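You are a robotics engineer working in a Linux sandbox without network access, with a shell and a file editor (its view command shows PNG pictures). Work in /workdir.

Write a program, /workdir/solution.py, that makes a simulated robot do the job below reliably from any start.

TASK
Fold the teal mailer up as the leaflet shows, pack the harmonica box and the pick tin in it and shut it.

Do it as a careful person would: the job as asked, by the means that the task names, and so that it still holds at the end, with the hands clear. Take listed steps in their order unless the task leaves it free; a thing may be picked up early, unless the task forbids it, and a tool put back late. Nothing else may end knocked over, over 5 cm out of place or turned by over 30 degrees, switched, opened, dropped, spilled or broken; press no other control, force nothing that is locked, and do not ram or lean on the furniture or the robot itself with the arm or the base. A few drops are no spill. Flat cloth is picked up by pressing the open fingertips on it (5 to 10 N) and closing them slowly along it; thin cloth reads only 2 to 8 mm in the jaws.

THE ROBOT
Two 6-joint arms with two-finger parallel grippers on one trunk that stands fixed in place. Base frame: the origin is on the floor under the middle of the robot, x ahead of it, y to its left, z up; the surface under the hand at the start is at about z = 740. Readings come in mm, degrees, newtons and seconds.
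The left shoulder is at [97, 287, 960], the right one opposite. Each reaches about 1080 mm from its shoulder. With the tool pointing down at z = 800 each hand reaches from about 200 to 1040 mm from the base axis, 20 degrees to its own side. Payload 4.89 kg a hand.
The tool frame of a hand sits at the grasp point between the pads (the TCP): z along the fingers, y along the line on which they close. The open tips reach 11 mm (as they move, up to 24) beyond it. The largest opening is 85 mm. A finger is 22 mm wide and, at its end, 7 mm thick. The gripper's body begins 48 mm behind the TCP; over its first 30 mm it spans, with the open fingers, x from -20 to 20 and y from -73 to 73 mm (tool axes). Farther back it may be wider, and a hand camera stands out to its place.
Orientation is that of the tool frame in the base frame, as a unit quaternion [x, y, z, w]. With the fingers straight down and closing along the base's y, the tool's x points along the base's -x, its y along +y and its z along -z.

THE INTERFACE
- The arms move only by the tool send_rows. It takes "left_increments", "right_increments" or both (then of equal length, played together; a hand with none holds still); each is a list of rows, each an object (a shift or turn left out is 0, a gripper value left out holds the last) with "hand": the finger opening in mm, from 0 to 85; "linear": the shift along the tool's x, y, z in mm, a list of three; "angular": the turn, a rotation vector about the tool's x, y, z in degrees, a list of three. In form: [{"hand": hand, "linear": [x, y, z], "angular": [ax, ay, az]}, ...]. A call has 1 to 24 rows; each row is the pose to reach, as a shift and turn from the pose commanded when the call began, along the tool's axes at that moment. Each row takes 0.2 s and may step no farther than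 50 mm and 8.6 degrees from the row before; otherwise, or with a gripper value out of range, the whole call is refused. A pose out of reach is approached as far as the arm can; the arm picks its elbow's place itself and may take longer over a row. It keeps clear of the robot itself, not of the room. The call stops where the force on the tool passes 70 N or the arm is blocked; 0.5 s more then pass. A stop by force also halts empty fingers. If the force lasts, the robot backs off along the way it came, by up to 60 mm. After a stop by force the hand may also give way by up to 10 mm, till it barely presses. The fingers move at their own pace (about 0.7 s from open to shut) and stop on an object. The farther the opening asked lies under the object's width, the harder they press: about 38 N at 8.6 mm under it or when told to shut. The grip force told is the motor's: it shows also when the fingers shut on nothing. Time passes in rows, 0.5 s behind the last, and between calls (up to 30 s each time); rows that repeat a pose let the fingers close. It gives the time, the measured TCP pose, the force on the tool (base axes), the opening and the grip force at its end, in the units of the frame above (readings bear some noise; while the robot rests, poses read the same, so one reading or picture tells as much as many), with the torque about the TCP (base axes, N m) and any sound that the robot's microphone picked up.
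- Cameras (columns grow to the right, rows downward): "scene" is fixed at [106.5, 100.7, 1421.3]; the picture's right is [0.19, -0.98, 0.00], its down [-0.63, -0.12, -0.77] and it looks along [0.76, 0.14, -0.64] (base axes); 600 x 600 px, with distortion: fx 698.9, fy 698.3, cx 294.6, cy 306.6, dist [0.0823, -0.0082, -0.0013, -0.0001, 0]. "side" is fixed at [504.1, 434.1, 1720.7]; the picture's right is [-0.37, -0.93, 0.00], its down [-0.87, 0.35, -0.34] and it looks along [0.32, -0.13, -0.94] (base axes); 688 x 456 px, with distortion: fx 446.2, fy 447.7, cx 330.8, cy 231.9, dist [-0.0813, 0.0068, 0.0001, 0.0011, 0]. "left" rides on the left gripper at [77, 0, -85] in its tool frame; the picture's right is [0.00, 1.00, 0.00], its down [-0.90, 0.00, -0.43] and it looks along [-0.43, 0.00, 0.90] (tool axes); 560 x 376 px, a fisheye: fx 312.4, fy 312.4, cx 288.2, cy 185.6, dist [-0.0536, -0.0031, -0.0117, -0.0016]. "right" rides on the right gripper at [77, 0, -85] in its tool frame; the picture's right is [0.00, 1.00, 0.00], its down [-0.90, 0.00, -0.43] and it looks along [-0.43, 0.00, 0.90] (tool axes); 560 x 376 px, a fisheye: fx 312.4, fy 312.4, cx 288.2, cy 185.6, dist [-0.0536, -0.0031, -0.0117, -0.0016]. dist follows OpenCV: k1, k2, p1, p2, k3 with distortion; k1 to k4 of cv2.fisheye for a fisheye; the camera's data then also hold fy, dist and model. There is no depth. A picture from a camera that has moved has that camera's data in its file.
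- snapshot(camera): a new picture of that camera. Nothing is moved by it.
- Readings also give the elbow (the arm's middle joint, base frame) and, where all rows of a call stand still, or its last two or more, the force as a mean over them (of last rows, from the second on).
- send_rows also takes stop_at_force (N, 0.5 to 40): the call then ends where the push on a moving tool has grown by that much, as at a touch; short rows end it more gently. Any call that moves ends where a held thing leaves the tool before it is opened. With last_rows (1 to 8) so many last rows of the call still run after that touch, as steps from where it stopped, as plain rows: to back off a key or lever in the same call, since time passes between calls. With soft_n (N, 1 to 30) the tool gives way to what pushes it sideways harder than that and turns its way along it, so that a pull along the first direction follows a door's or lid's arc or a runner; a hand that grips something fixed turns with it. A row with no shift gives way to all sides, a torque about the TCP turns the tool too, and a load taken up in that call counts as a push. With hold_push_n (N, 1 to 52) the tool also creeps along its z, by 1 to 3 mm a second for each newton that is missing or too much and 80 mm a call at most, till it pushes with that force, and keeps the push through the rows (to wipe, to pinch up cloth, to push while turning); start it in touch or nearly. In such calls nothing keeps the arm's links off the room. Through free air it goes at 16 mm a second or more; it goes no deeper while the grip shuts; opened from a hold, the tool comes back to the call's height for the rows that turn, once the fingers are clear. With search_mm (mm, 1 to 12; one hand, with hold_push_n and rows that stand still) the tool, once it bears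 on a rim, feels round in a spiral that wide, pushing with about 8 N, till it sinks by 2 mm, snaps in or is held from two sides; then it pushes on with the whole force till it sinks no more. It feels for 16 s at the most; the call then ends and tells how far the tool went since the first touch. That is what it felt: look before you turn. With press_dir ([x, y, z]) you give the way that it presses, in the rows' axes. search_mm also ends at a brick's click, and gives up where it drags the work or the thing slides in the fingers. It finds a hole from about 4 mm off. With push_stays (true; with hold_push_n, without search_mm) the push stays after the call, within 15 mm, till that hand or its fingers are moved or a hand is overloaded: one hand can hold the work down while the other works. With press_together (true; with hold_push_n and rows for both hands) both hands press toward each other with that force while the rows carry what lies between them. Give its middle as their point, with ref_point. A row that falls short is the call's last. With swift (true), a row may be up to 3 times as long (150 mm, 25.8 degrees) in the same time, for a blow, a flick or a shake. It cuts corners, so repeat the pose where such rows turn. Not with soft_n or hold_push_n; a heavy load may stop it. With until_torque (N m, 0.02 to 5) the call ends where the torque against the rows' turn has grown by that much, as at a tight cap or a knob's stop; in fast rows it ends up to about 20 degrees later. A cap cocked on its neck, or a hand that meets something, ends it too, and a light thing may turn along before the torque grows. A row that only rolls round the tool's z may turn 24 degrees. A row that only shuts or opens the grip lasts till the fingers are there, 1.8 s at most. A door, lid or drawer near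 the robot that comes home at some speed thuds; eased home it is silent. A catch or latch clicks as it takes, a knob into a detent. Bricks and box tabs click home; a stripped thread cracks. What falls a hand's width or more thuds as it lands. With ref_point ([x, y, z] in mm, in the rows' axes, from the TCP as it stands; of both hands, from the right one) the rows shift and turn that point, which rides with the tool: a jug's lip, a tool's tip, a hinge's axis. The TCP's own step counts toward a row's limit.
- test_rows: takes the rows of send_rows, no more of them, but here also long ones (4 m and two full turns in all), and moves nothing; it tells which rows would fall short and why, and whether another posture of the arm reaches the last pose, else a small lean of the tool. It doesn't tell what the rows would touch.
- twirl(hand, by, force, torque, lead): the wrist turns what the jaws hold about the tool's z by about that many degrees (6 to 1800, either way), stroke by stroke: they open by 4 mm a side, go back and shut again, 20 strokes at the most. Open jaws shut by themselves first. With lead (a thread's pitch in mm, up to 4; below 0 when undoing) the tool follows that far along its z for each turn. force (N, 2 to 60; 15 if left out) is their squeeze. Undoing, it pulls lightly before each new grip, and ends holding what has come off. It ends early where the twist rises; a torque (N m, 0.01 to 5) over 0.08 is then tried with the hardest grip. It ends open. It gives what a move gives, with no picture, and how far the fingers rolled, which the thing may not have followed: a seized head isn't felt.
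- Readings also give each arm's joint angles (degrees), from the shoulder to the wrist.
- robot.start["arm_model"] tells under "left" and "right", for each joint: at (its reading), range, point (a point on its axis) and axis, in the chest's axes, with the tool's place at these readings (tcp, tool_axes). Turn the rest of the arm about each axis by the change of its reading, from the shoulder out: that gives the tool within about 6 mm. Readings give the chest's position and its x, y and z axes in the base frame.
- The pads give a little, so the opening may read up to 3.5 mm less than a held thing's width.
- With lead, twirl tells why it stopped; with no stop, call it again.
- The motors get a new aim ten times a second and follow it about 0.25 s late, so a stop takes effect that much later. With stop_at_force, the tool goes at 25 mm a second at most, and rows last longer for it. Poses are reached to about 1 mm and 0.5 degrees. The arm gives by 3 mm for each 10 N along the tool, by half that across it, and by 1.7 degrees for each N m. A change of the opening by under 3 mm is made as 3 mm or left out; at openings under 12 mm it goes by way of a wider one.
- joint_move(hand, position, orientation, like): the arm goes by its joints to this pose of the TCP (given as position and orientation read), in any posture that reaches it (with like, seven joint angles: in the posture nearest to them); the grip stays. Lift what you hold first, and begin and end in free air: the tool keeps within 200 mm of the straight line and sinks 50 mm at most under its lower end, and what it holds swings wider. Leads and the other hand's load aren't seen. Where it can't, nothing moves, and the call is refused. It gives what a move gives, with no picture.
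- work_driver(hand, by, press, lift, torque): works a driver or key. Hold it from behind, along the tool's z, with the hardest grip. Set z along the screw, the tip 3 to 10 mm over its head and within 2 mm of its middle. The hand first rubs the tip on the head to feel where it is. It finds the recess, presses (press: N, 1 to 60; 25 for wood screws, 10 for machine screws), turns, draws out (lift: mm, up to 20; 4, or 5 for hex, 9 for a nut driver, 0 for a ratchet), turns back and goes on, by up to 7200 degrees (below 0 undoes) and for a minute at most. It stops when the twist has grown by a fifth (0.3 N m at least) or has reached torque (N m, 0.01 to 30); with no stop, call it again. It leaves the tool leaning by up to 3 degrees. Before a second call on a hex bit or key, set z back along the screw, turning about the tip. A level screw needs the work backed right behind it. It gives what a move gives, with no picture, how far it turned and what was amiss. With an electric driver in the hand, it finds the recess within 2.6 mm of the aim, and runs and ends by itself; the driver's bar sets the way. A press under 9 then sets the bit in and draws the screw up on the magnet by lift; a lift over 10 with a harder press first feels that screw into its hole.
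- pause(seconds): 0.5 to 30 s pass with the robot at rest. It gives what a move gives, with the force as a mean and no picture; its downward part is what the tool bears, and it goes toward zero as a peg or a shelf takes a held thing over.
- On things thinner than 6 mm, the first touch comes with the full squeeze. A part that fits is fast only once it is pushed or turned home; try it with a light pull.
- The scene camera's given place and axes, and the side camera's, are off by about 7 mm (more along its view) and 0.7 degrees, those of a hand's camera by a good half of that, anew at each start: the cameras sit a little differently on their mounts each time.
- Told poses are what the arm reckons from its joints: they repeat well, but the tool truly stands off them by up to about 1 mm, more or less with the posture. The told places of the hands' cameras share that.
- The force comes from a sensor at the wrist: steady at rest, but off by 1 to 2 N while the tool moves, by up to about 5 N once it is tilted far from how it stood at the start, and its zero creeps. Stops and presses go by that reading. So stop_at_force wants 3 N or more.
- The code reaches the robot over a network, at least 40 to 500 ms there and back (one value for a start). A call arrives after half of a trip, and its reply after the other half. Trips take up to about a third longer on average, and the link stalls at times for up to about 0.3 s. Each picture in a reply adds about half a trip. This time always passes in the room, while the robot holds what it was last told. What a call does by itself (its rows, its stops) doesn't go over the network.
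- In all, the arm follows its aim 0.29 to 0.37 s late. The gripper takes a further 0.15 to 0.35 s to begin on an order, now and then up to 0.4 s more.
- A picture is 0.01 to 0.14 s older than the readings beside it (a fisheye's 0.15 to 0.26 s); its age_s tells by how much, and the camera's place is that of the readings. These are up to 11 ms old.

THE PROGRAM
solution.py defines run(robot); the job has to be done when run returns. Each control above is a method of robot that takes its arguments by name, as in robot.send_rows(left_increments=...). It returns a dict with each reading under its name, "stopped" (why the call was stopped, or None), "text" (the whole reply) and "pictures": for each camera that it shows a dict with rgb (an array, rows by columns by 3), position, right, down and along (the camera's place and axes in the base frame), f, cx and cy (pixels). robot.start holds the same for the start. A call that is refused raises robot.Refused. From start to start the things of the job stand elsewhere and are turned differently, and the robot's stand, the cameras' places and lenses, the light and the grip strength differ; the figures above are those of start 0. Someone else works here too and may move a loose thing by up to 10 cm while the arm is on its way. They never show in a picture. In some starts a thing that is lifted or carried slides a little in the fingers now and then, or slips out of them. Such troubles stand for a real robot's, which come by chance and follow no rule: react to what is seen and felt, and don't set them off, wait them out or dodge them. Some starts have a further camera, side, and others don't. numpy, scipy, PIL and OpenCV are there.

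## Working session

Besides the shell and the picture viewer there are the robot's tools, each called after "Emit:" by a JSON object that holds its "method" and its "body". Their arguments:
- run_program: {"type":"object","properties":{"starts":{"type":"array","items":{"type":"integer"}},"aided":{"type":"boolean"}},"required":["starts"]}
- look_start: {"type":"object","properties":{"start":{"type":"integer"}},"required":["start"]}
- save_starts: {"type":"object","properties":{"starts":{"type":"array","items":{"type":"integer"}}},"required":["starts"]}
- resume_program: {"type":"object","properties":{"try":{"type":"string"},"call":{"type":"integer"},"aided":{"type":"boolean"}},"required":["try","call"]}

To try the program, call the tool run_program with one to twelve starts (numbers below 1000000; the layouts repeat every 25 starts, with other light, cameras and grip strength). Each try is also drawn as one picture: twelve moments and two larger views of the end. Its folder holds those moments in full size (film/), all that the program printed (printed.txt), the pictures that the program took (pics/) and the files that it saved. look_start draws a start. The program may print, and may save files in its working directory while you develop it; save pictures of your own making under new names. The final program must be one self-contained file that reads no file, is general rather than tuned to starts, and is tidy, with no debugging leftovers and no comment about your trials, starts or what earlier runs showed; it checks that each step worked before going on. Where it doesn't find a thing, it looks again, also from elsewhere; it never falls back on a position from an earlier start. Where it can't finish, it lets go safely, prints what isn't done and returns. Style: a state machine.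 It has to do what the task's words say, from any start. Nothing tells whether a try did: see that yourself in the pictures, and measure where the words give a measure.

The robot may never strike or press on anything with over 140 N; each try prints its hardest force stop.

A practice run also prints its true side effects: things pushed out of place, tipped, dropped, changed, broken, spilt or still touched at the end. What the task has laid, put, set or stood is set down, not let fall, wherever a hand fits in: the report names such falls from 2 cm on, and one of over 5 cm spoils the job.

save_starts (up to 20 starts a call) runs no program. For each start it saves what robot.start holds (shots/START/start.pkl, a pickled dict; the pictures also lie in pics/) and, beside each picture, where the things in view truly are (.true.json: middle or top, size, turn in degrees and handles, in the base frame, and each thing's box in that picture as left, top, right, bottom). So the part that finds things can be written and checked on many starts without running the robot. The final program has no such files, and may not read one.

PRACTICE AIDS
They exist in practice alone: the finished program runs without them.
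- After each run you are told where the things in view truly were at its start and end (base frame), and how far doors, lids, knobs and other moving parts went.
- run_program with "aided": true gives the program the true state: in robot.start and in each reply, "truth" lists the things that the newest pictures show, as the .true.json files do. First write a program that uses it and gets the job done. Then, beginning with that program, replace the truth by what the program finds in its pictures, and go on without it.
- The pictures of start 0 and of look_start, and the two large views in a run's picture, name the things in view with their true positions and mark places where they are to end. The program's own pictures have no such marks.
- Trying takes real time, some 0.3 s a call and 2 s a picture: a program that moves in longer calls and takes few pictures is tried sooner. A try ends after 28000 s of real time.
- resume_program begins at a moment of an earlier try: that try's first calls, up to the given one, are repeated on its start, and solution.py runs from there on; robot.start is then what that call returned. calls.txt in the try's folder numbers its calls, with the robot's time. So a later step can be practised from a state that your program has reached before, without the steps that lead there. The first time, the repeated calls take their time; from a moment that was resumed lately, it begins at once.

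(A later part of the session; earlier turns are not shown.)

```bash
cd /workdir; ls; wc -l src/*.py; ls runs | tail -20
```

```text
dev
pics
runs
shots
solution.py
src
start0
tmp
   86 src/a_geometry.py
  131 src/b_things.py
  244 src/c_vision.py
  190 src/d_arms.py
  130 src/e_poses.py
  633 src/f_job.py
 1414 total
031_start118
031_start119
031_start120
032_start111
033_start122
033_start124
033_start127
033_start133
033_start134
033_start137
033_start141
033_start142
039_start124
039_start127
039_start134
039_start137
039_start142
039_start248
039_start257
039_start263
```

```bash
cd /workdir; cat src/f_job.py
```

```text
# ---------------------------------------------------------------- the job
# Places on the table are given in the frame of its near edge: x along it, y into the table.

EDGE_PLACE = planar(-560, 53, 0)
SIDE_PLACE = {1: planar(-525, 125, 33), -1: planar(-475, 128, 35)}
BACK_PLACE = planar(-515, 82, 0)
ITEM_PLACE = {"right": vec(-220, 150, 0), "left": vec(-880, 140, 0)}
HUB = vec(0, 17, CARD)
ATTEMPTS = 4


class Job:
    """The state machine. Each state does one step, checks it and returns the next state."""

    def __init__(self, robot):
        self.robot, self.arms = robot, Arms(robot)
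        self.mounts = {(camera, k): 0.0 for camera in CAMERAS for k in range(6)}
        self.table = planar(0, 0, TABLE_YAW, TABLE_Z)
        self.mailer = Mailer()
        self.tin = Item("pick tin", "yellow", (61, 39, 17), 4, bright_sides=False)
        self.harmonica = Item("harmonica box", "red", (108, 33, 21), 0.5, bright_sides=True)
        self.side = 1
        self.holder = self.grip = self.load = None
        self.loose = {}
        self.to_do = ["folding the mailer", "packing the pick tin", "packing the harmonica box",
                      "shutting the lid"]

    def run(self):
        state, setbacks = self.survey, Counter()
        while state:
            try:
                state = state()
            except Setback as why:
                print(f"{state.__name__.replace('_', ' ')}: {why}")
                step = (state.__name__, self.side, self.to_do[0])
                setbacks[step] += 1
                again = setbacks[step] < ATTEMPTS
                self.let_go(keep=self.holder if again and isinstance(why, Flaw) else None)
                state = self.fallback(state) if again else None
        print("Not done: " + ", ".join(self.to_do) if self.to_do else "The mailer is packed and shut.")

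    def fallback(self, state):
        """The state from which an interrupted step can be made anew."""
        return {self.crease_back: self.lay_at_edge,
                self.raise_side: self.review_side,
                self.roll_side: self.review_side,
                self.raise_back: self.review_side,
                self.press_tab: self.review_side,
                self.pack_item: self.check_packed,
                self.check_packed: self.fetch_item}.get(state, state)

    @property
    def packing(self):
        """The item to be packed next, the hand for it and the height at which it is to lie."""
        if self.tin.name in self.to_do[0]:
            return self.tin, "right", CARD
        return self.harmonica, "left", CARD + self.tin.height

    # ---- looking

    @property
    def box(self):
        return self.mailer.pose()

    @property
    def folds(self):
        return self.mailer.state

    def look(self, *cameras):
        """Take pictures, and hide the arms and a held wall's cut edge, which look much like wood."""
        views = []
        for camera in cameras or CAMERAS:
            picture = self.arms.take(self.robot.snapshot(camera=camera))["pictures"][camera]
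            views.append(View(camera, picture, self.mounts))
            hidden = [link for hand in HANDS if hand != camera for link in self.arms.links(hand)]
            for points in hidden + ([apply(self.arms.pose(camera), JAWS)] if camera == self.holder else []):
                views[-1].hide(points)
        return views

    def hover(self, points, heading=0.0):
        """Bring open hands to rest over the points, for a look."""
        goals = {hand: tips_at(within_reach(hand, point, 780), pointing_down(heading), 85)
                 for hand, point in points.items()}
        self.arms.travel(goals, dict.fromkeys(goals, 85), then={h: [g] * 2 for h, g in goals.items()})

    def see_mailer(self, views, folds=None):
        """Fit the mailer's place and the given folds to the views; tell whether it fits."""
        believed = dict(self.folds)
        folds = {key if isinstance(key, tuple) else (key,): angles for key, angles in (folds or {}).items()}
        for radius in (0, 140):
            if radius:
                self.folds.update(believed)
                for reach, turns in ((radius, np.arange(-40, 41, 8)), (30, np.arange(-6, 7, 3))):
                    search(self.mailer, views, (self.box, reach, reach), self.folds["yaw"] + turns,
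                           CARD + 0.4 * self.folds["back"], 4)
            for group, angles in folds.items():
                scan(self.mailer, views, group, angles)
            free = [fold for group in folds for fold in group if fold != "floor" or self.folds[fold]]
            count, _ = refine(self.mailer, views, {**PLACE_SPREAD, **dict.fromkeys(free, 8.0)})
            if count > 40 and agreement(self.mailer, views) > 0.9:
                return True
        self.folds.update(believed)
        return False

    def find_mailer(self, folds=None):
        """Look at the free mailer from both sides, and from other places if need be."""
        tipping = {"floor": (0, self.folds["back"])} if 20 < self.folds["back"] < 60 else {}
        folds = {**tipping, **self.loose, **(folds or {})}
        for ahead, heading, height in ((30, 0, 0), (-40, -30, 60), (90, 25, 60)):
            middle = apply(self.box, (0, 25, CLEAR_HEIGHT + 15 + height)) + X * ahead
            self.hover({"left": middle + 150 * Y, "right": middle - 180 * Y}, heading)
            if self.see_mailer(self.look(), folds):
                return
        raise Setback("the mailer is not seen as it should be")

    def check_mailer(self, folds=None, least_slide=3.0):
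        """Look at the mailer from where the hands are, and follow any slide in the fingers."""
        believed = self.box
        if not self.see_mailer(self.look(), folds):
            raise Setback("the mailer is not as expected")
        if self.holder:
            # The pinch places the mailer better than the pictures do, except along the wall.
            off = inverse(believed) @ self.box
            if abs(off[1, 3]) > 8 or abs(yaw_of(off)) > 4:
                raise Setback("the mailer has shifted in the fingers")
            slide = off[0, 3] if abs(off[0, 3]) > least_slide else 0.0
            self.mailer.put(believed @ shift(slide, 0, 0))
            self.grip = shift(-slide, 0, 0) @ self.grip

    def see_item(self, item, views, area):
        """Search the area for the item, view by view; tell whether one bears the find out."""
        believed, top = dict(item.state), item.state.get("z", 0.0) + item.height
        level = planar(area[0][0, 3], area[0][1, 3], yaw_of(area[0]), TABLE_Z)
        for view in views:
            search(item, [view], (level, *area[1:]), range(0, 180, 15), top, 4)
            search(item, [view], (planar(item.state["x"], item.state["y"], 0, TABLE_Z), 20, 20),
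                   range(0, 180, 6), top, 2)
            refine(item, [view], PLACE_SPREAD, (5, 3, 3))
            if agreement(item, [view]) > 0.8:
                return True
            item.state = dict(believed)
        return False

    def find_item(self, item, hand):
        """Search the near part of the table, from several places if need be."""
        item.state["z"] = 0.0
        for along in (None, -300, -480) if hand == "right" else (None, -1050, -800, -600):
            if along:
                self.hover({hand: apply(self.table, (along, 120, 320))})
            if self.see_item(item, self.look(hand, "scene"), (self.table @ shift(-730, 160, 0), 560, 165)):
                return
        raise Setback(f"the {item.name} is not found")

    # ---- handling

    def move(self, paths, grip=None, speed=45.0):
        """Move along paths that are given in the mailer's frame."""
        self.arms.move({hand: [self.box @ pose for pose in path] for hand, path in paths.items()},
                       grip, speed)

    def reach(self, paths, grip=None, height=CLEAR_HEIGHT):
        """As move, but come to the first poses from above."""
        paths = {hand: [self.box @ pose for pose in path] for hand, path in paths.items()}
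        self.arms.travel({hand: path[0] for hand, path in paths.items()}, grip, height,
                         {hand: path[1:] for hand, path in paths.items()})

    def held(self, front):
        """The holding hand's pose, in the mailer's frame, with the front wall at this angle."""
        return crease("front", front) @ self.grip

    def front_frame(self):
        return crease("back", -self.folds["floor"]) @ crease("front", self.folds["front"])

    def pinch_front(self, hand):
        self.arms.grasp(hand, 0, 1.5, 6)
        self.holder = hand
        self.grip = inverse(self.box @ self.front_frame()) @ self.arms.aim[hand]

    def hold_at(self, side, place):
        """Have this side's hand hold the front wall upright, with the mailer at the place."""
        hand = SIDE_NAME[side]
        if self.holder != hand:
            self.find_mailer()
            pinch = self.front_frame() @ front_pinch(side)
            self.reach({hand: [backed(pinch, 70), pinch, pinch]}, {hand: 36})
            self.pinch_front(hand)
        start, goal = self.box, self.table @ place
        floor, front = self.folds["floor"], self.folds["front"]
        path = [start @ crease("back", (part - 1) * floor) @ self.held(front + part * (90 - front))
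                for part in steps(0, 1, 7 / max(7, floor, 90 - front))]
        if len(path) > 1 or distance(start, goal) > 15 or abs(wrap(yaw_of(goal) - yaw_of(start))) > 4:
            path += [blend(start, goal, part) @ self.held(90) for part in steps(0, 1, 0.12) + [1, 1]]
            self.folds.update(floor=0.0, front=90.0)
            try:
                self.arms.move({hand: path}, speed=25)
            finally:
                self.mailer.put(self.arms.aim[hand] @ inverse(self.held(90)))
            self.check_mailer({"back": range(25, 95, 8)})

    def let_go(self, keep):
        """Set down what is carried, open the fingers and draw the hands away, but for one to keep."""
        arms, hands = self.arms, [hand for hand in HANDS if hand != keep]
        for hand in hands:
            try:
                if self.load is not None and hand in arms.holds:
                    far = distance(arms.aim[hand], self.load) > 40
                    arms.travel({hand: raised(self.load, 12)}, height=CLEAR_HEIGHT if far else 0)
                    arms.lower(hand, 18)
                if arms.opening(hand) > 1.5:
                    arms.set_fingers(hand, min(85, arms.opening(hand) + 20))
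            except Setback as why:
                print(f"letting go: {why}")
        self.holder, self.load = keep, None
        for hand in hands:
            try:
                away = backed(arms.aim[hand], 80 if arms.aim[hand][2, 3] < TABLE_Z + CLEAR_HEIGHT else 0)
                arms.move({hand: [away, raised(away, max(0, TABLE_Z + CLEAR_HEIGHT - away[2, 3]))]}, speed=30)
            except Setback as why:
                print(f"drawing back: {why}")

    def approach(self, item, hand, pose_over):
        """Come over the item until a look from there finds it where the hand is aimed."""
        for _ in range(5):
            aimed, pose = item.pose(), backed(pose_over(), 95)
            self.arms.travel({hand: pose}, {hand: 85}, then={hand: [pose] * 2},
                             height=CLEAR_HEIGHT if distance(self.arms.aim[hand], pose) > 130 else 0)
            if not self.see_item(item, self.look(hand), (aimed, 50, 50)):
                self.find_item(item, hand)
            elif distance(aimed, item.pose()) < 15:
                return
        raise Setback(f"the {item.name} does not stay in place")

    def pick(self, item, hand, lengthwise):
        """Take the item from the table, with the jaws across its length or its width."""
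        width = item.length if lengthwise else item.width

        def grasp_pose():
            heading = wrap(item.state["yaw"] + (90 if lengthwise else 0) + 10, 180) - 10
            return tips_at(apply(item.pose(), (0, 0, item.height - 11.5)), pointing_down(heading), width)

        self.approach(item, hand, grasp_pose)
        pose = grasp_pose()
        self.arms.move({hand: [raised(pose, 45), raised(pose, 22)]}, {hand: min(85, width + 26)}, speed=22)
        if self.arms.lower(hand, 22) > 2:
            raise Setback("the fingers have come down on something")
        self.arms.grasp(hand, width - 4.5, width - 2.5, width + 4)
        self.load = pose
        return width

    def drag(self, presses, motions, depth):
        """Press fingertips on something and lead it over the table through the motions."""
        self.arms.travel({hand: raised(pose, 35) for hand, pose in presses.items()},
                         dict.fromkeys(presses, 0), height=100)
        down = {hand: raised(pose, -depth) for hand, pose in presses.items()}
        paths = {}
        for hand, pose in down.items():
            tip = apply(pose, (0, 0, tip_reach(0)))
            path = [shift(*(apply(motion, tip) - tip)) @ pose for motion in motions]
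            paths[hand] = [raised(presses[hand], 4), pose, pose] + path + [path[-1], raised(path[-1], 25)]
        self.arms.move(paths, speed=18)

    # ---- states

    def survey(self):
        """Find the blank and the table's edge, and measure on the blank how the cameras sit."""
        self.mounts.update(dict.fromkeys(self.mounts, 0.0))
        area = (planar(750, 280, TABLE_YAW, TABLE_Z), 500, 240)
        for ahead in (None, 550, 720):
            if ahead:
                self.hover({"left": vec(ahead, 520, TABLE_Z + 340),
                            "right": vec(ahead - 100, -50, TABLE_Z + 340)})
            views = self.look()
            self.mailer.put(area[0])
            search(self.mailer, views, area, range(0, 360, 8), CARD, 6)
            refine(self.mailer, views, PLACE_SPREAD, (16, 10, 6, 3), CAMERAS)
            if agreement(self.mailer, views) > 0.85:
                break
        else:
            raise Setback("the blank is not found")
        middle = apply(self.box, (0, 45, 0))
        for left_heading, right_heading, height in ((50, 20, 230), (-70, 90, 310)):
            goals = {"left": tips_at(within_reach("left", middle + Z * height, 760),
                                     pointing_down(left_heading), 85),
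                     "right": tips_at(within_reach("right", middle + vec(-220, -240, height), 760),
                                      pointing_down(right_heading, 12), 85)}
            self.arms.move({hand: [goal] * 4 for hand, goal in goals.items()})
            views += self.look("left", "right")
        _, doubt = refine(self.mailer, views, PLACE_SPREAD, (12, 8, 5, 3, 3), CAMERAS)
        if min(agreement(self.mailer, [view]) for view in views) < 0.7 or max(doubt["x"], doubt["y"]) > 1:
            raise Setback("the views of the blank do not agree")
        self.table, contrast = find_table_edge(views)
        if contrast < 0.25:
            raise Setback("the table's edge is not clear")
        return self.park_tin

    def park_tin(self):
< truncated lines 297-359 >
...t": swing(58, 0) + swing(0, 0) * 2})
            self.folds.update(back=40.0)
        self.check_mailer({"back": range(0, 60, 8)})
        if self.folds["back"] < 25:
            raise Setback("the back wall has not taken its crease")
        self.loose.update(front=range(0, 95, 10), back=range(25, 95, 8))
        return self.fold_ears

    def fold_ears(self):
        """Fold the side's two ears far in, since they spring back by half."""
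        side, hand = self.side, SIDE_NAME[self.side]
        self.hold_at(-side, SIDE_PLACE[side])
        out, ears = shift(side * 40, 0, 0), {}
        for wall in ("front", "back"):
            tilt = self.folds[wall]
            most = np.interp(tilt, (50, 80), (135, 172))
            path = [ear_push(side, wall, tilt, angle)
                    for angle in [-19] + steps(-19, most, 22) + [most] * 5 + steps(most, 65, 28)]
            if wall == "front":
                self.reach({hand: [backed(path[0], 70), backed(path[0], 25)]}, {hand: 0}, height=150)
            else:
                path = [out @ path[0]] + path
            clear = [shift(side * 70, -30, 10) @ path[-1]] if wall == "front" else [ear_view(side)] * 3
            self.move({hand: path + [out @ path[-1]] + clear})
            self.folds[f"{hand} {wall} ear"] = most / 2
            ears[f"{hand} {wall} ear"] = (0, most / 2)
        self.check_mailer(ears)
        if min(self.folds[ear] for ear in ears) < 20:
            raise Flaw("an ear still sticks out")
        return self.raise_side

    def raise_side(self):
        """Get a fingertip under the side flap, lifting the mailer for it if need be; stand it up."""
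        side, hand = self.side, SIDE_NAME[self.side]
        outer, bend = self.folds[hand + " outer"], self.folds[hand + " top"] + self.folds[hand + " inner"]
        self.loose[hand + " outer"] = range(0, 105, 12)
        if outer > 30:
            path = [side_push(side, angle, 50, 45) for angle in steps(outer - 30, 91, 12)]
            self.reach({hand: [shift(side * 60, 0, 0) @ path[0]] + path + path[-1:]}, {hand: 0})
        else:
            # A front wall that is not locked yet is eased back, so that the floor hangs level.
            lift, sweep = (48, 60) if side > 0 else (90, 90)
            eased = [self.held(angle) for angle in steps(90, lift, 8)]
            push = [side_push(side, *point, np.clip(bend, 0, 40)) for point in SIDE_SWEEP]
            self.move({hand: [side_scoop(side, 232, 70)], self.holder: eased}, {hand: 0})
            lifted = [raised(eased[-1], 42)] * 3 + [raised(self.held(sweep), 15), self.held(sweep)]
            self.move({hand: [side_scoop(side, 232, 2), side_scoop(side, 203, 2)] + push,
                       self.holder: lifted}, speed=30)
            self.move({self.holder: [self.held(angle) for angle in steps(sweep, 90, 8) + [90, 90]]})
        self.folds.update({f"{hand} {part}": 88.0 for part in ("outer", "front ear", "back ear")})
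        self.check_mailer({hand + " outer": range(0, 105, 12)})
        if self.folds[hand + " outer"] < 70:
            raise Flaw("the side wall is not up")
        return self.roll_side

    def roll_side(self):
        """Roll the inner wall over the ears, close to its creases, and squeeze it upright."""
        side, hand = self.side, SIDE_NAME[self.side]
        curled = self.folds[hand + " top"] > 30
        self.loose[FLAP[side]] = ROLLED_SHAPES
        self.folds.update(zip(FLAP[side], LOCKED))
        self.move({hand: [inner_finger(side, x, z, 0, lean)
                          for x, z, lean in (OVER_CURL if curled else OVER_FLAP) + TOP_CREASE]})
        if curled:
            # A curled flap slips from under opening fingers, so these fetch it from outside.
            self.move({hand: [inner_finger(side, 100, 105, 0, 15), inner_finger(side, 165, 90, 0, 50)]})
        width, points = (34, CURL_ENTRY + INNER_ROLL[2:]) if curled else (46, INNER_ROLL)
        self.arms.set_fingers(hand, width)
        self.move({hand: [inner_finger(side, x, z, width, lean) for x, z, lean in points]})
        self.move({hand: [inner_finger(side, 67.5, 23, 18)] * 3}, {hand: 18})
        self.move({hand: [inner_finger(side, 75, 27, 10)] * 2}, {hand: 10})
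        self.arms.set_fingers(hand, 6)
        if not 7 < self.arms.opening(hand) < 13:
            raise Flaw(f"the doubled wall reads {self.arms.opening(hand):.1f} mm")
        self.move({hand: [inner_finger(side, 75, 20, 10)]})
        self.move({hand: [inner_finger(side, 70, z, 20) for z in (18, 16, 14, 12, 12, 12)]}, {hand: 20})
        self.move({hand: [inner_finger(side, 70, 80, 20), wall_top_press(side, 80, 120)]
                   + [wall_view(side)] * 3})
        self.check_mailer({FLAP[side]: ROLLED_SHAPES})
        if self.folds[hand + " outer"] < 72:
            raise Flaw("the inner wall has sprung out")
        self.folds.update(zip(FLAP[side], LOCKED))
        return self.raise_back if side > 0 else self.press_tab

    def raise_back(self):
        """Push the back wall upright. Its ear only passes under a side that is not pressed home."""
        self.hold_at(-1, BACK_PLACE)
        start = self.folds["back"]
        self.reach({"right": [lid_push(start - 14, 170), lid_push(start - 10)]}, {"right": 0}, height=150)
        self.move({"right": [lid_push(angle) for angle in steps(start - 10, 96, 10) + [96, 96, 85, 72]]
                   + [lid_push(72, 170)] * 3}, speed=28)
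        self.folds["back"] = 88.0
        self.check_mailer({"back": range(40, 95, 8), "lid": (0, 25), "tuck": (0,)}, least_slide=10)
        if self.folds["back"] < 80:
            raise Flaw("the back wall does not stay up")
        return self.press_tab

    def press_tab(self):
        """Press on the doubled wall until its tab has clicked into the floor."""
        side, hand = self.side, SIDE_NAME[self.side]
        self.move({hand: [wall_view(side)] + [wall_top_press(side, 83.5, z) for z in (120, 74, 74)]},
                  {hand: 0})
        for depth in (55, 51, 47):
            self.move({hand: [wall_top_press(side, x, z) for x in (83.5, 81)
                              for z in (72, depth, depth, depth, 72)]}, speed=12)
            if self.arms.clicked:
                break
        self.move({hand: [wall_top_press(side, 80, 120)] + [wall_view(side)] * 3})
        self.check_mailer({FLAP[side]: ROLLED_SHAPES})
        if self.folds[hand + " outer"] < (70 if self.arms.clicked else 82):
            raise Flaw("the tab has not caught")
        self.folds.update(zip(FLAP[side], LOCKED))
        self.arms.clicked = False
        self.loose = {"back": range(25, 95, 8), "front": (45, 70, 90)} if side > 0 else {}
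        return self.change_hands if side > 0 else self.fold_tuck

    def review_side(self):
        """See how far the side has got after a setback."""
        side, hand = self.side, SIDE_NAME[self.side]
        self.hold_at(-side, SIDE_PLACE[side])
        self.reach({hand: [side_scoop(side, 215, 110)] * 3}, {hand: 0})
        self.check_mailer({folds: angles for folds, angles in self.loose.items() if hand in str(folds)})
        outer = self.folds[hand + " outer"]
        if outer > 78:
            return self.raise_back if side > 0 and self.folds["back"] < 80 else self.press_tab
        return self.raise_side if outer > 30 else self.fold_ears

    def change_hands(self):
        """The right hand takes over the front wall, to free the left one for the other side."""
        if self.holder:
            self.move({"right": [shift(230, -40, 230) @ frame(leaning_in(1, 20), ORIGIN)]})
            self.hold_at(-1, SIDE_PLACE[-1])
            pinch, giver = crease("front", 90) @ front_pinch(1), self.held(90)
            self.move({"right": [backed(pinch, 110), backed(pinch, 50), pinch, pinch]}, {"right": 25})
            self.pinch_front("right")
            self.arms.set_fingers("left", 25)
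            self.move({"left": [backed(giver, 70)]})
            self.check_mailer()
        self.side = -1
        return self.fold_ears

    def fold_tuck(self):
        """Crease the tuck flap, not too far, as its spring keeps the lid shut; lean the lid back."""
        self.hold_at(1, SIDE_PLACE[-1])
        self.check_mailer({"lid": range(-30, 20, 8), "tuck": range(0, 70, 12)})
        lid, tuck = self.folds["lid"], self.folds["tuck"]
        pinch = tuck_pinch(lid, tuck)
        self.reach({"left": [backed(pinch, 50), pinch, pinch]}, {"left": 40})
        self.arms.grasp("left", 0, 1.5, 6)
        self.loose = {"lid": range(-40, 20, 8), "tuck": range(0, 90, 12)}
        begin, most, end = vec(lid, tuck), vec(-60, 118), vec(LID_LEAN, 62)
        self.move({"left": [tuck_pinch(*begin + k * (most - begin)) for k in steps(0, 1, 0.1) + [1, 1]]
                   + [tuck_pinch(*most + k * (end - most)) for k in steps(0, 1, 0.2)]})
        self.arms.set_fingers("left", 40)
        self.move({"left": [backed(tuck_pinch(*end), 45)] + [wing_hand(-1, 170, 220, 30, 44, 40)] * 3})
        self.folds.update(lid=LID_LEAN, tuck=60.0)
        self.check_mailer(self.loose)
        if self.folds["tuck"] < 35 or self.folds["lid"] > -12:
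            raise Flaw("the tuck flap or the lid has not taken its crease")
        return self.fold_wings

    def roll_wing(self, side):
        """Roll the wing flat against the lid and pinch it there."""
        hand = SIDE_NAME[side]
        self.loose[hand + " wing"] = (0, 35, 70, 100)
        self.move({hand: [wing_hand(side, 160, 115, -28, 44), wing_hand(side, 116, 91, -28, 44)]
                   + [wing_hand(side, x, 91, ahead, 44) for x, ahead in WING_ROLL]}, {hand: 44})
        self.move({hand: [wing_hand(side, 47, 91, 5, 6)] * 4}, {hand: 0})
        if not 4.8 < self.arms.opening(hand) < 10:
            raise Setback(f"the {hand} wing is not in the pinch")

    def fold_wings(self):
        """Fold both wings flat and keep them so a while, that they stay square to the lid."""
        if self.holder is None:
            self.hold_at(1, SIDE_PLACE[-1])
            self.reach({"left": [wing_hand(-1, 170, 220, 30, 44, 40)]})
        self.roll_wing(-1)
        self.arms.set_fingers("right", 30)
        self.holder = None
        self.move({"right": [backed(self.held(90), 90), wing_hand(1, 170, 190, 50, 44, 45)]}, {"right": 44})
        self.roll_wing(1)
        self.arms.pause(4)
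        for width, points in WING_RELEASE:
            self.move({hand: [wing_hand(side, *point, width) for point in points]
                       for side, hand in SIDE_NAME.items()}, dict.fromkeys(HANDS, width))
        self.move({hand: [wing_hand(side, 200, 220, 38, 44, 30)] for side, hand in SIDE_NAME.items()})
        self.folds.update({"left wing": 100.0, "right wing": 100.0})
        self.find_mailer()
        if min(self.folds["left wing"], self.folds["right wing"]) < 80:
            raise Setback("a wing stands too far out")
        self.to_do.pop(0)
        return self.fetch_item

    def fetch_item(self):
        """Find the item, and slide it nearer if the hand cannot come straight down on it."""
        item, hand, _ = self.packing

        def press():
            out = from_shoulder(hand, item.pose()[:3, 3])
            axes = pointing_down(math.degrees(math.atan2(out[1], out[0])), 36)
            return touching(apply(item.pose(), (0, 0, item.height)) + 4 * unit(out), axes, -Z)

        for _ in range(4):
            self.find_item(item, hand)
            if np.linalg.norm(from_shoulder(hand, item.pose()[:3, 3])) < 850:
                return self.pack_item
            self.approach(item, hand, press)
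            way = apply(self.table, ITEM_PLACE[hand]) - item.pose()[:3, 3]
            self.drag({hand: press()}, [shift(*way)], 3)
            self.arms.move({hand: [backed(raised(self.arms.aim[hand], 60), 40)] * 3})
        raise Setback(f"the {item.name} stays out of reach")

    def pack_item(self):
        """Carry the item in from its side, ahead of the lid, and set it down."""
        item, hand, floor = self.packing
        side, other = (1, "left") if hand == "right" else (-1, "right")
        self.hover({other: apply(self.box, (0, 0, CLEAR_HEIGHT + 15)) + vec(30, side * 180, 0)})
        width = self.pick(item, hand, lengthwise=side > 0)
        rest = floor + item.height - 11.5

        def over(*points):
            return {hand: [packing_hand(hand, width, *point) for point in points]}

        self.arms.move({hand: [raised(self.load, 18)] * 2})
        self.check_mailer()
        self.move(over((side * 175, -32, 28, 0), (side * 175, -32, 92, 14), (0, -32, 92, 14),
                       (0, -8, rest + 42, 14), (0, -8, rest + 18, 3), *[(0, -8, rest + 10, 0)] * 2), speed=35)
        self.arms.lower(hand, 10 + floor)
        self.load = None
        self.arms.set_fingers(hand, width + 5)
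        self.move(over((0, -8, rest + 16, 0), (0, -8, rest + 42, 14), (0, -20, 150, 14)))
        return self.check_packed

    def check_packed(self):
        """Look down into the mailer for the item."""
        item, hand, floor = self.packing
        self.reach({hand: [packing_hand(hand, 85, 0, -25, CLEAR_HEIGHT, 14)] * 3}, {hand: 85})
        self.check_mailer()
        item.state["z"] = floor
        if not self.see_item(item, self.look(hand), (self.box, 45, 25)):
            raise Setback(f"the {item.name} is not in the mailer")
        self.to_do.pop(0)
        return self.fetch_item if item is self.tin else self.shut_lid

    def shut_lid(self):
        """Swing the lid over, bend the tuck flap in behind the front wall and press it home."""
        self.find_mailer()
        start = self.folds["lid"] - 12
        entry = lid_span(start, 80, -25)
        self.reach({"right": [box_anchor(130), box_anchor(70)], "left": [backed(entry, 70)]},
                   {"right": 56, "left": 80})
        self.move({"right": [box_anchor(54.5)] * 2, "left": [entry]}, speed=25)
        self.move({"left": [lid_span(lid, 80, -30) for lid in steps(start, 42, 10) + [42]]})
        self.move({"left": [lid_span(42, 54, -32)] * 2}, {"left": 54})
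        for tuck in (75, 97, 117):
            width, tilt = span_for(41, tuck)
            self.move({"left": [lid_span(41, width, tilt)] * 2}, {"left": width})
        self.move({"left": [lid_span(lid, width, span_for(lid, 117)[1]) for lid in (46, 50, 55, 60, 64, 64)]})
        self.move({"left": [lid_span(65, 52, 20)] * 2}, {"left": 52})
        home = lid_span(95, 52, 0)
        self.move({"left": [lid_span(lid, 52, tilt) for lid, tilt in LID_PRESS]
                   + [home] * 3 + [raised(home, 40)]})
        self.move({"right": [box_anchor(100), box_anchor(200)],
                   "left": [raised(home, 70)] + [lid_view()] * 4}, dict.fromkeys(HANDS, 85))
        self.folds.update(lid=91.0, tuck=88.0)
        self.loose = {("lid", "tuck"): LID_SHAPES}
        self.check_mailer(self.loose)
        if self.folds["lid"] < 84:
            raise Setback("the lid has sprung open")
        self.to_do.pop(0)
        return None


def run(robot):
    Job(robot).run()
```

```bash
cd /workdir; sed -n 295,362p src/f_job.py
```

```text
    def park_tin(self):
        """Set the tin aside, off the stretch of the table's edge that the folding needs."""
        self.find_item(self.tin, "right")
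        width = self.pick(self.tin, "right", lengthwise=False)
        place = apply(self.table, ITEM_PLACE["right"])
        pose = tips_at(place + Z * (self.tin.height - 11.5), pointing_down(70), width)
        self.arms.move({"right": [raised(self.load, 18), raised(pose, 18), raised(pose, 4), pose, pose]})
        self.arms.set_fingers("right", width + 20)
        self.load = None
        self.tin.put(planar(*place[:2], 70))
        self.arms.move({"right": [raised(pose, 95)] * 3})
        if not self.see_item(self.tin, self.look("right"), (self.tin.pose(), 100, 100)):
            raise Setback("the pick tin is not where it was set down")
        return self.lay_at_edge

    def lay_at_edge(self):
        """Turn and slide the blank until its front wall juts out over the table's edge."""
        for _ in range(10):
            self.find_mailer()
            place = inverse(self.table) @ self.box
            turn, off = -yaw_of(place), EDGE_PLACE[:3, 3] - place[:3, 3]
            if abs(turn) < 6 and abs(off[0]) < 35 and abs(off[1]) < 10:
                return self.crease_back
            hub = apply(self.box, HUB)
            goal = apply(self.table @ EDGE_PLACE, HUB + Y * (15 if abs(turn) > 35 else 0))
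            if abs(turn) < 5 or np.linalg.norm(goal - hub) > 110:
                press = tips_at(hub, pointing_down(0))
                self.drag({"left": press}, [shift(*(1.1 * (goal - hub)))], 9)
                self.mailer.put(shift(*(goal - hub)) @ self.box)
                continue
            turn = float(np.clip(1.15 * turn, -55, 55))
            across = rotation(Z * (yaw_of(self.table) + 192 - turn / 2)) @ X
            presses = {hand: touching(hub - side * 100 * across, tool_axes(side * 0.3 * across - Z, -X), -Z)
                       for side, hand in SIDE_NAME.items()}
            self.drag(presses, [shift(*(part * (goal - hub))) @ about(hub, Z, part * turn)
                                for part in steps(0, 1, 0.15)], 9)
            self.mailer.put(shift(*(goal - hub)) @ about(hub, Z, 0.75 * turn) @ self.box)
        raise Setback("the blank does not come to the table's edge")

    def crease_back(self):
        """Pinch the front wall, pin the back wall and swing the floor up against it."""
        pinch, seen = self.front_frame() @ front_pinch(-1), self.box
        flat = self.folds["back"] < 25

        def anchor(*heights):
            return {"right": [back_anchor(height) for height in heights]} if flat else {}

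        def swing(start, end):
            return [crease("back", -angle) @ self.grip for angle in steps(start, end, 6.5)]

        way_in = [raised(crease("front", 45) @ backed(pinch, 30), 150), raised(backed(pinch, 60), 40)]
        self.move({"left": way_in + [backed(pinch, 55)] * 2, **anchor(170, 110)}, {"left": 30})
        self.check_mailer()
        if distance(seen, self.box) > 6:
            raise Setback("the blank has moved")
        self.move({"left": [pinch] * 2, **anchor(25)}, {"right": 0}, speed=30)
        self.pinch_front("left")
        self.loose["back"] = range(0, 60, 8)
        if flat:
            self.move(anchor(3, -6, -6), speed=15)
            self.move({"left": swing(0, 102) + swing(102, 102) + swing(102, 58)})
            away = back_anchor(0)
            self.move({"right": [backed(away, 15), shift(130, 0, 30) @ away, shift(200, -20, 150) @ away]})
            self.move({"left": swing(58, 0) + swing(0, 0) * 2})
            self.folds.update(back=40.0)
        self.check_mailer({"back": range(0, 60, 8)})
        if self.folds["back"] < 25:
```

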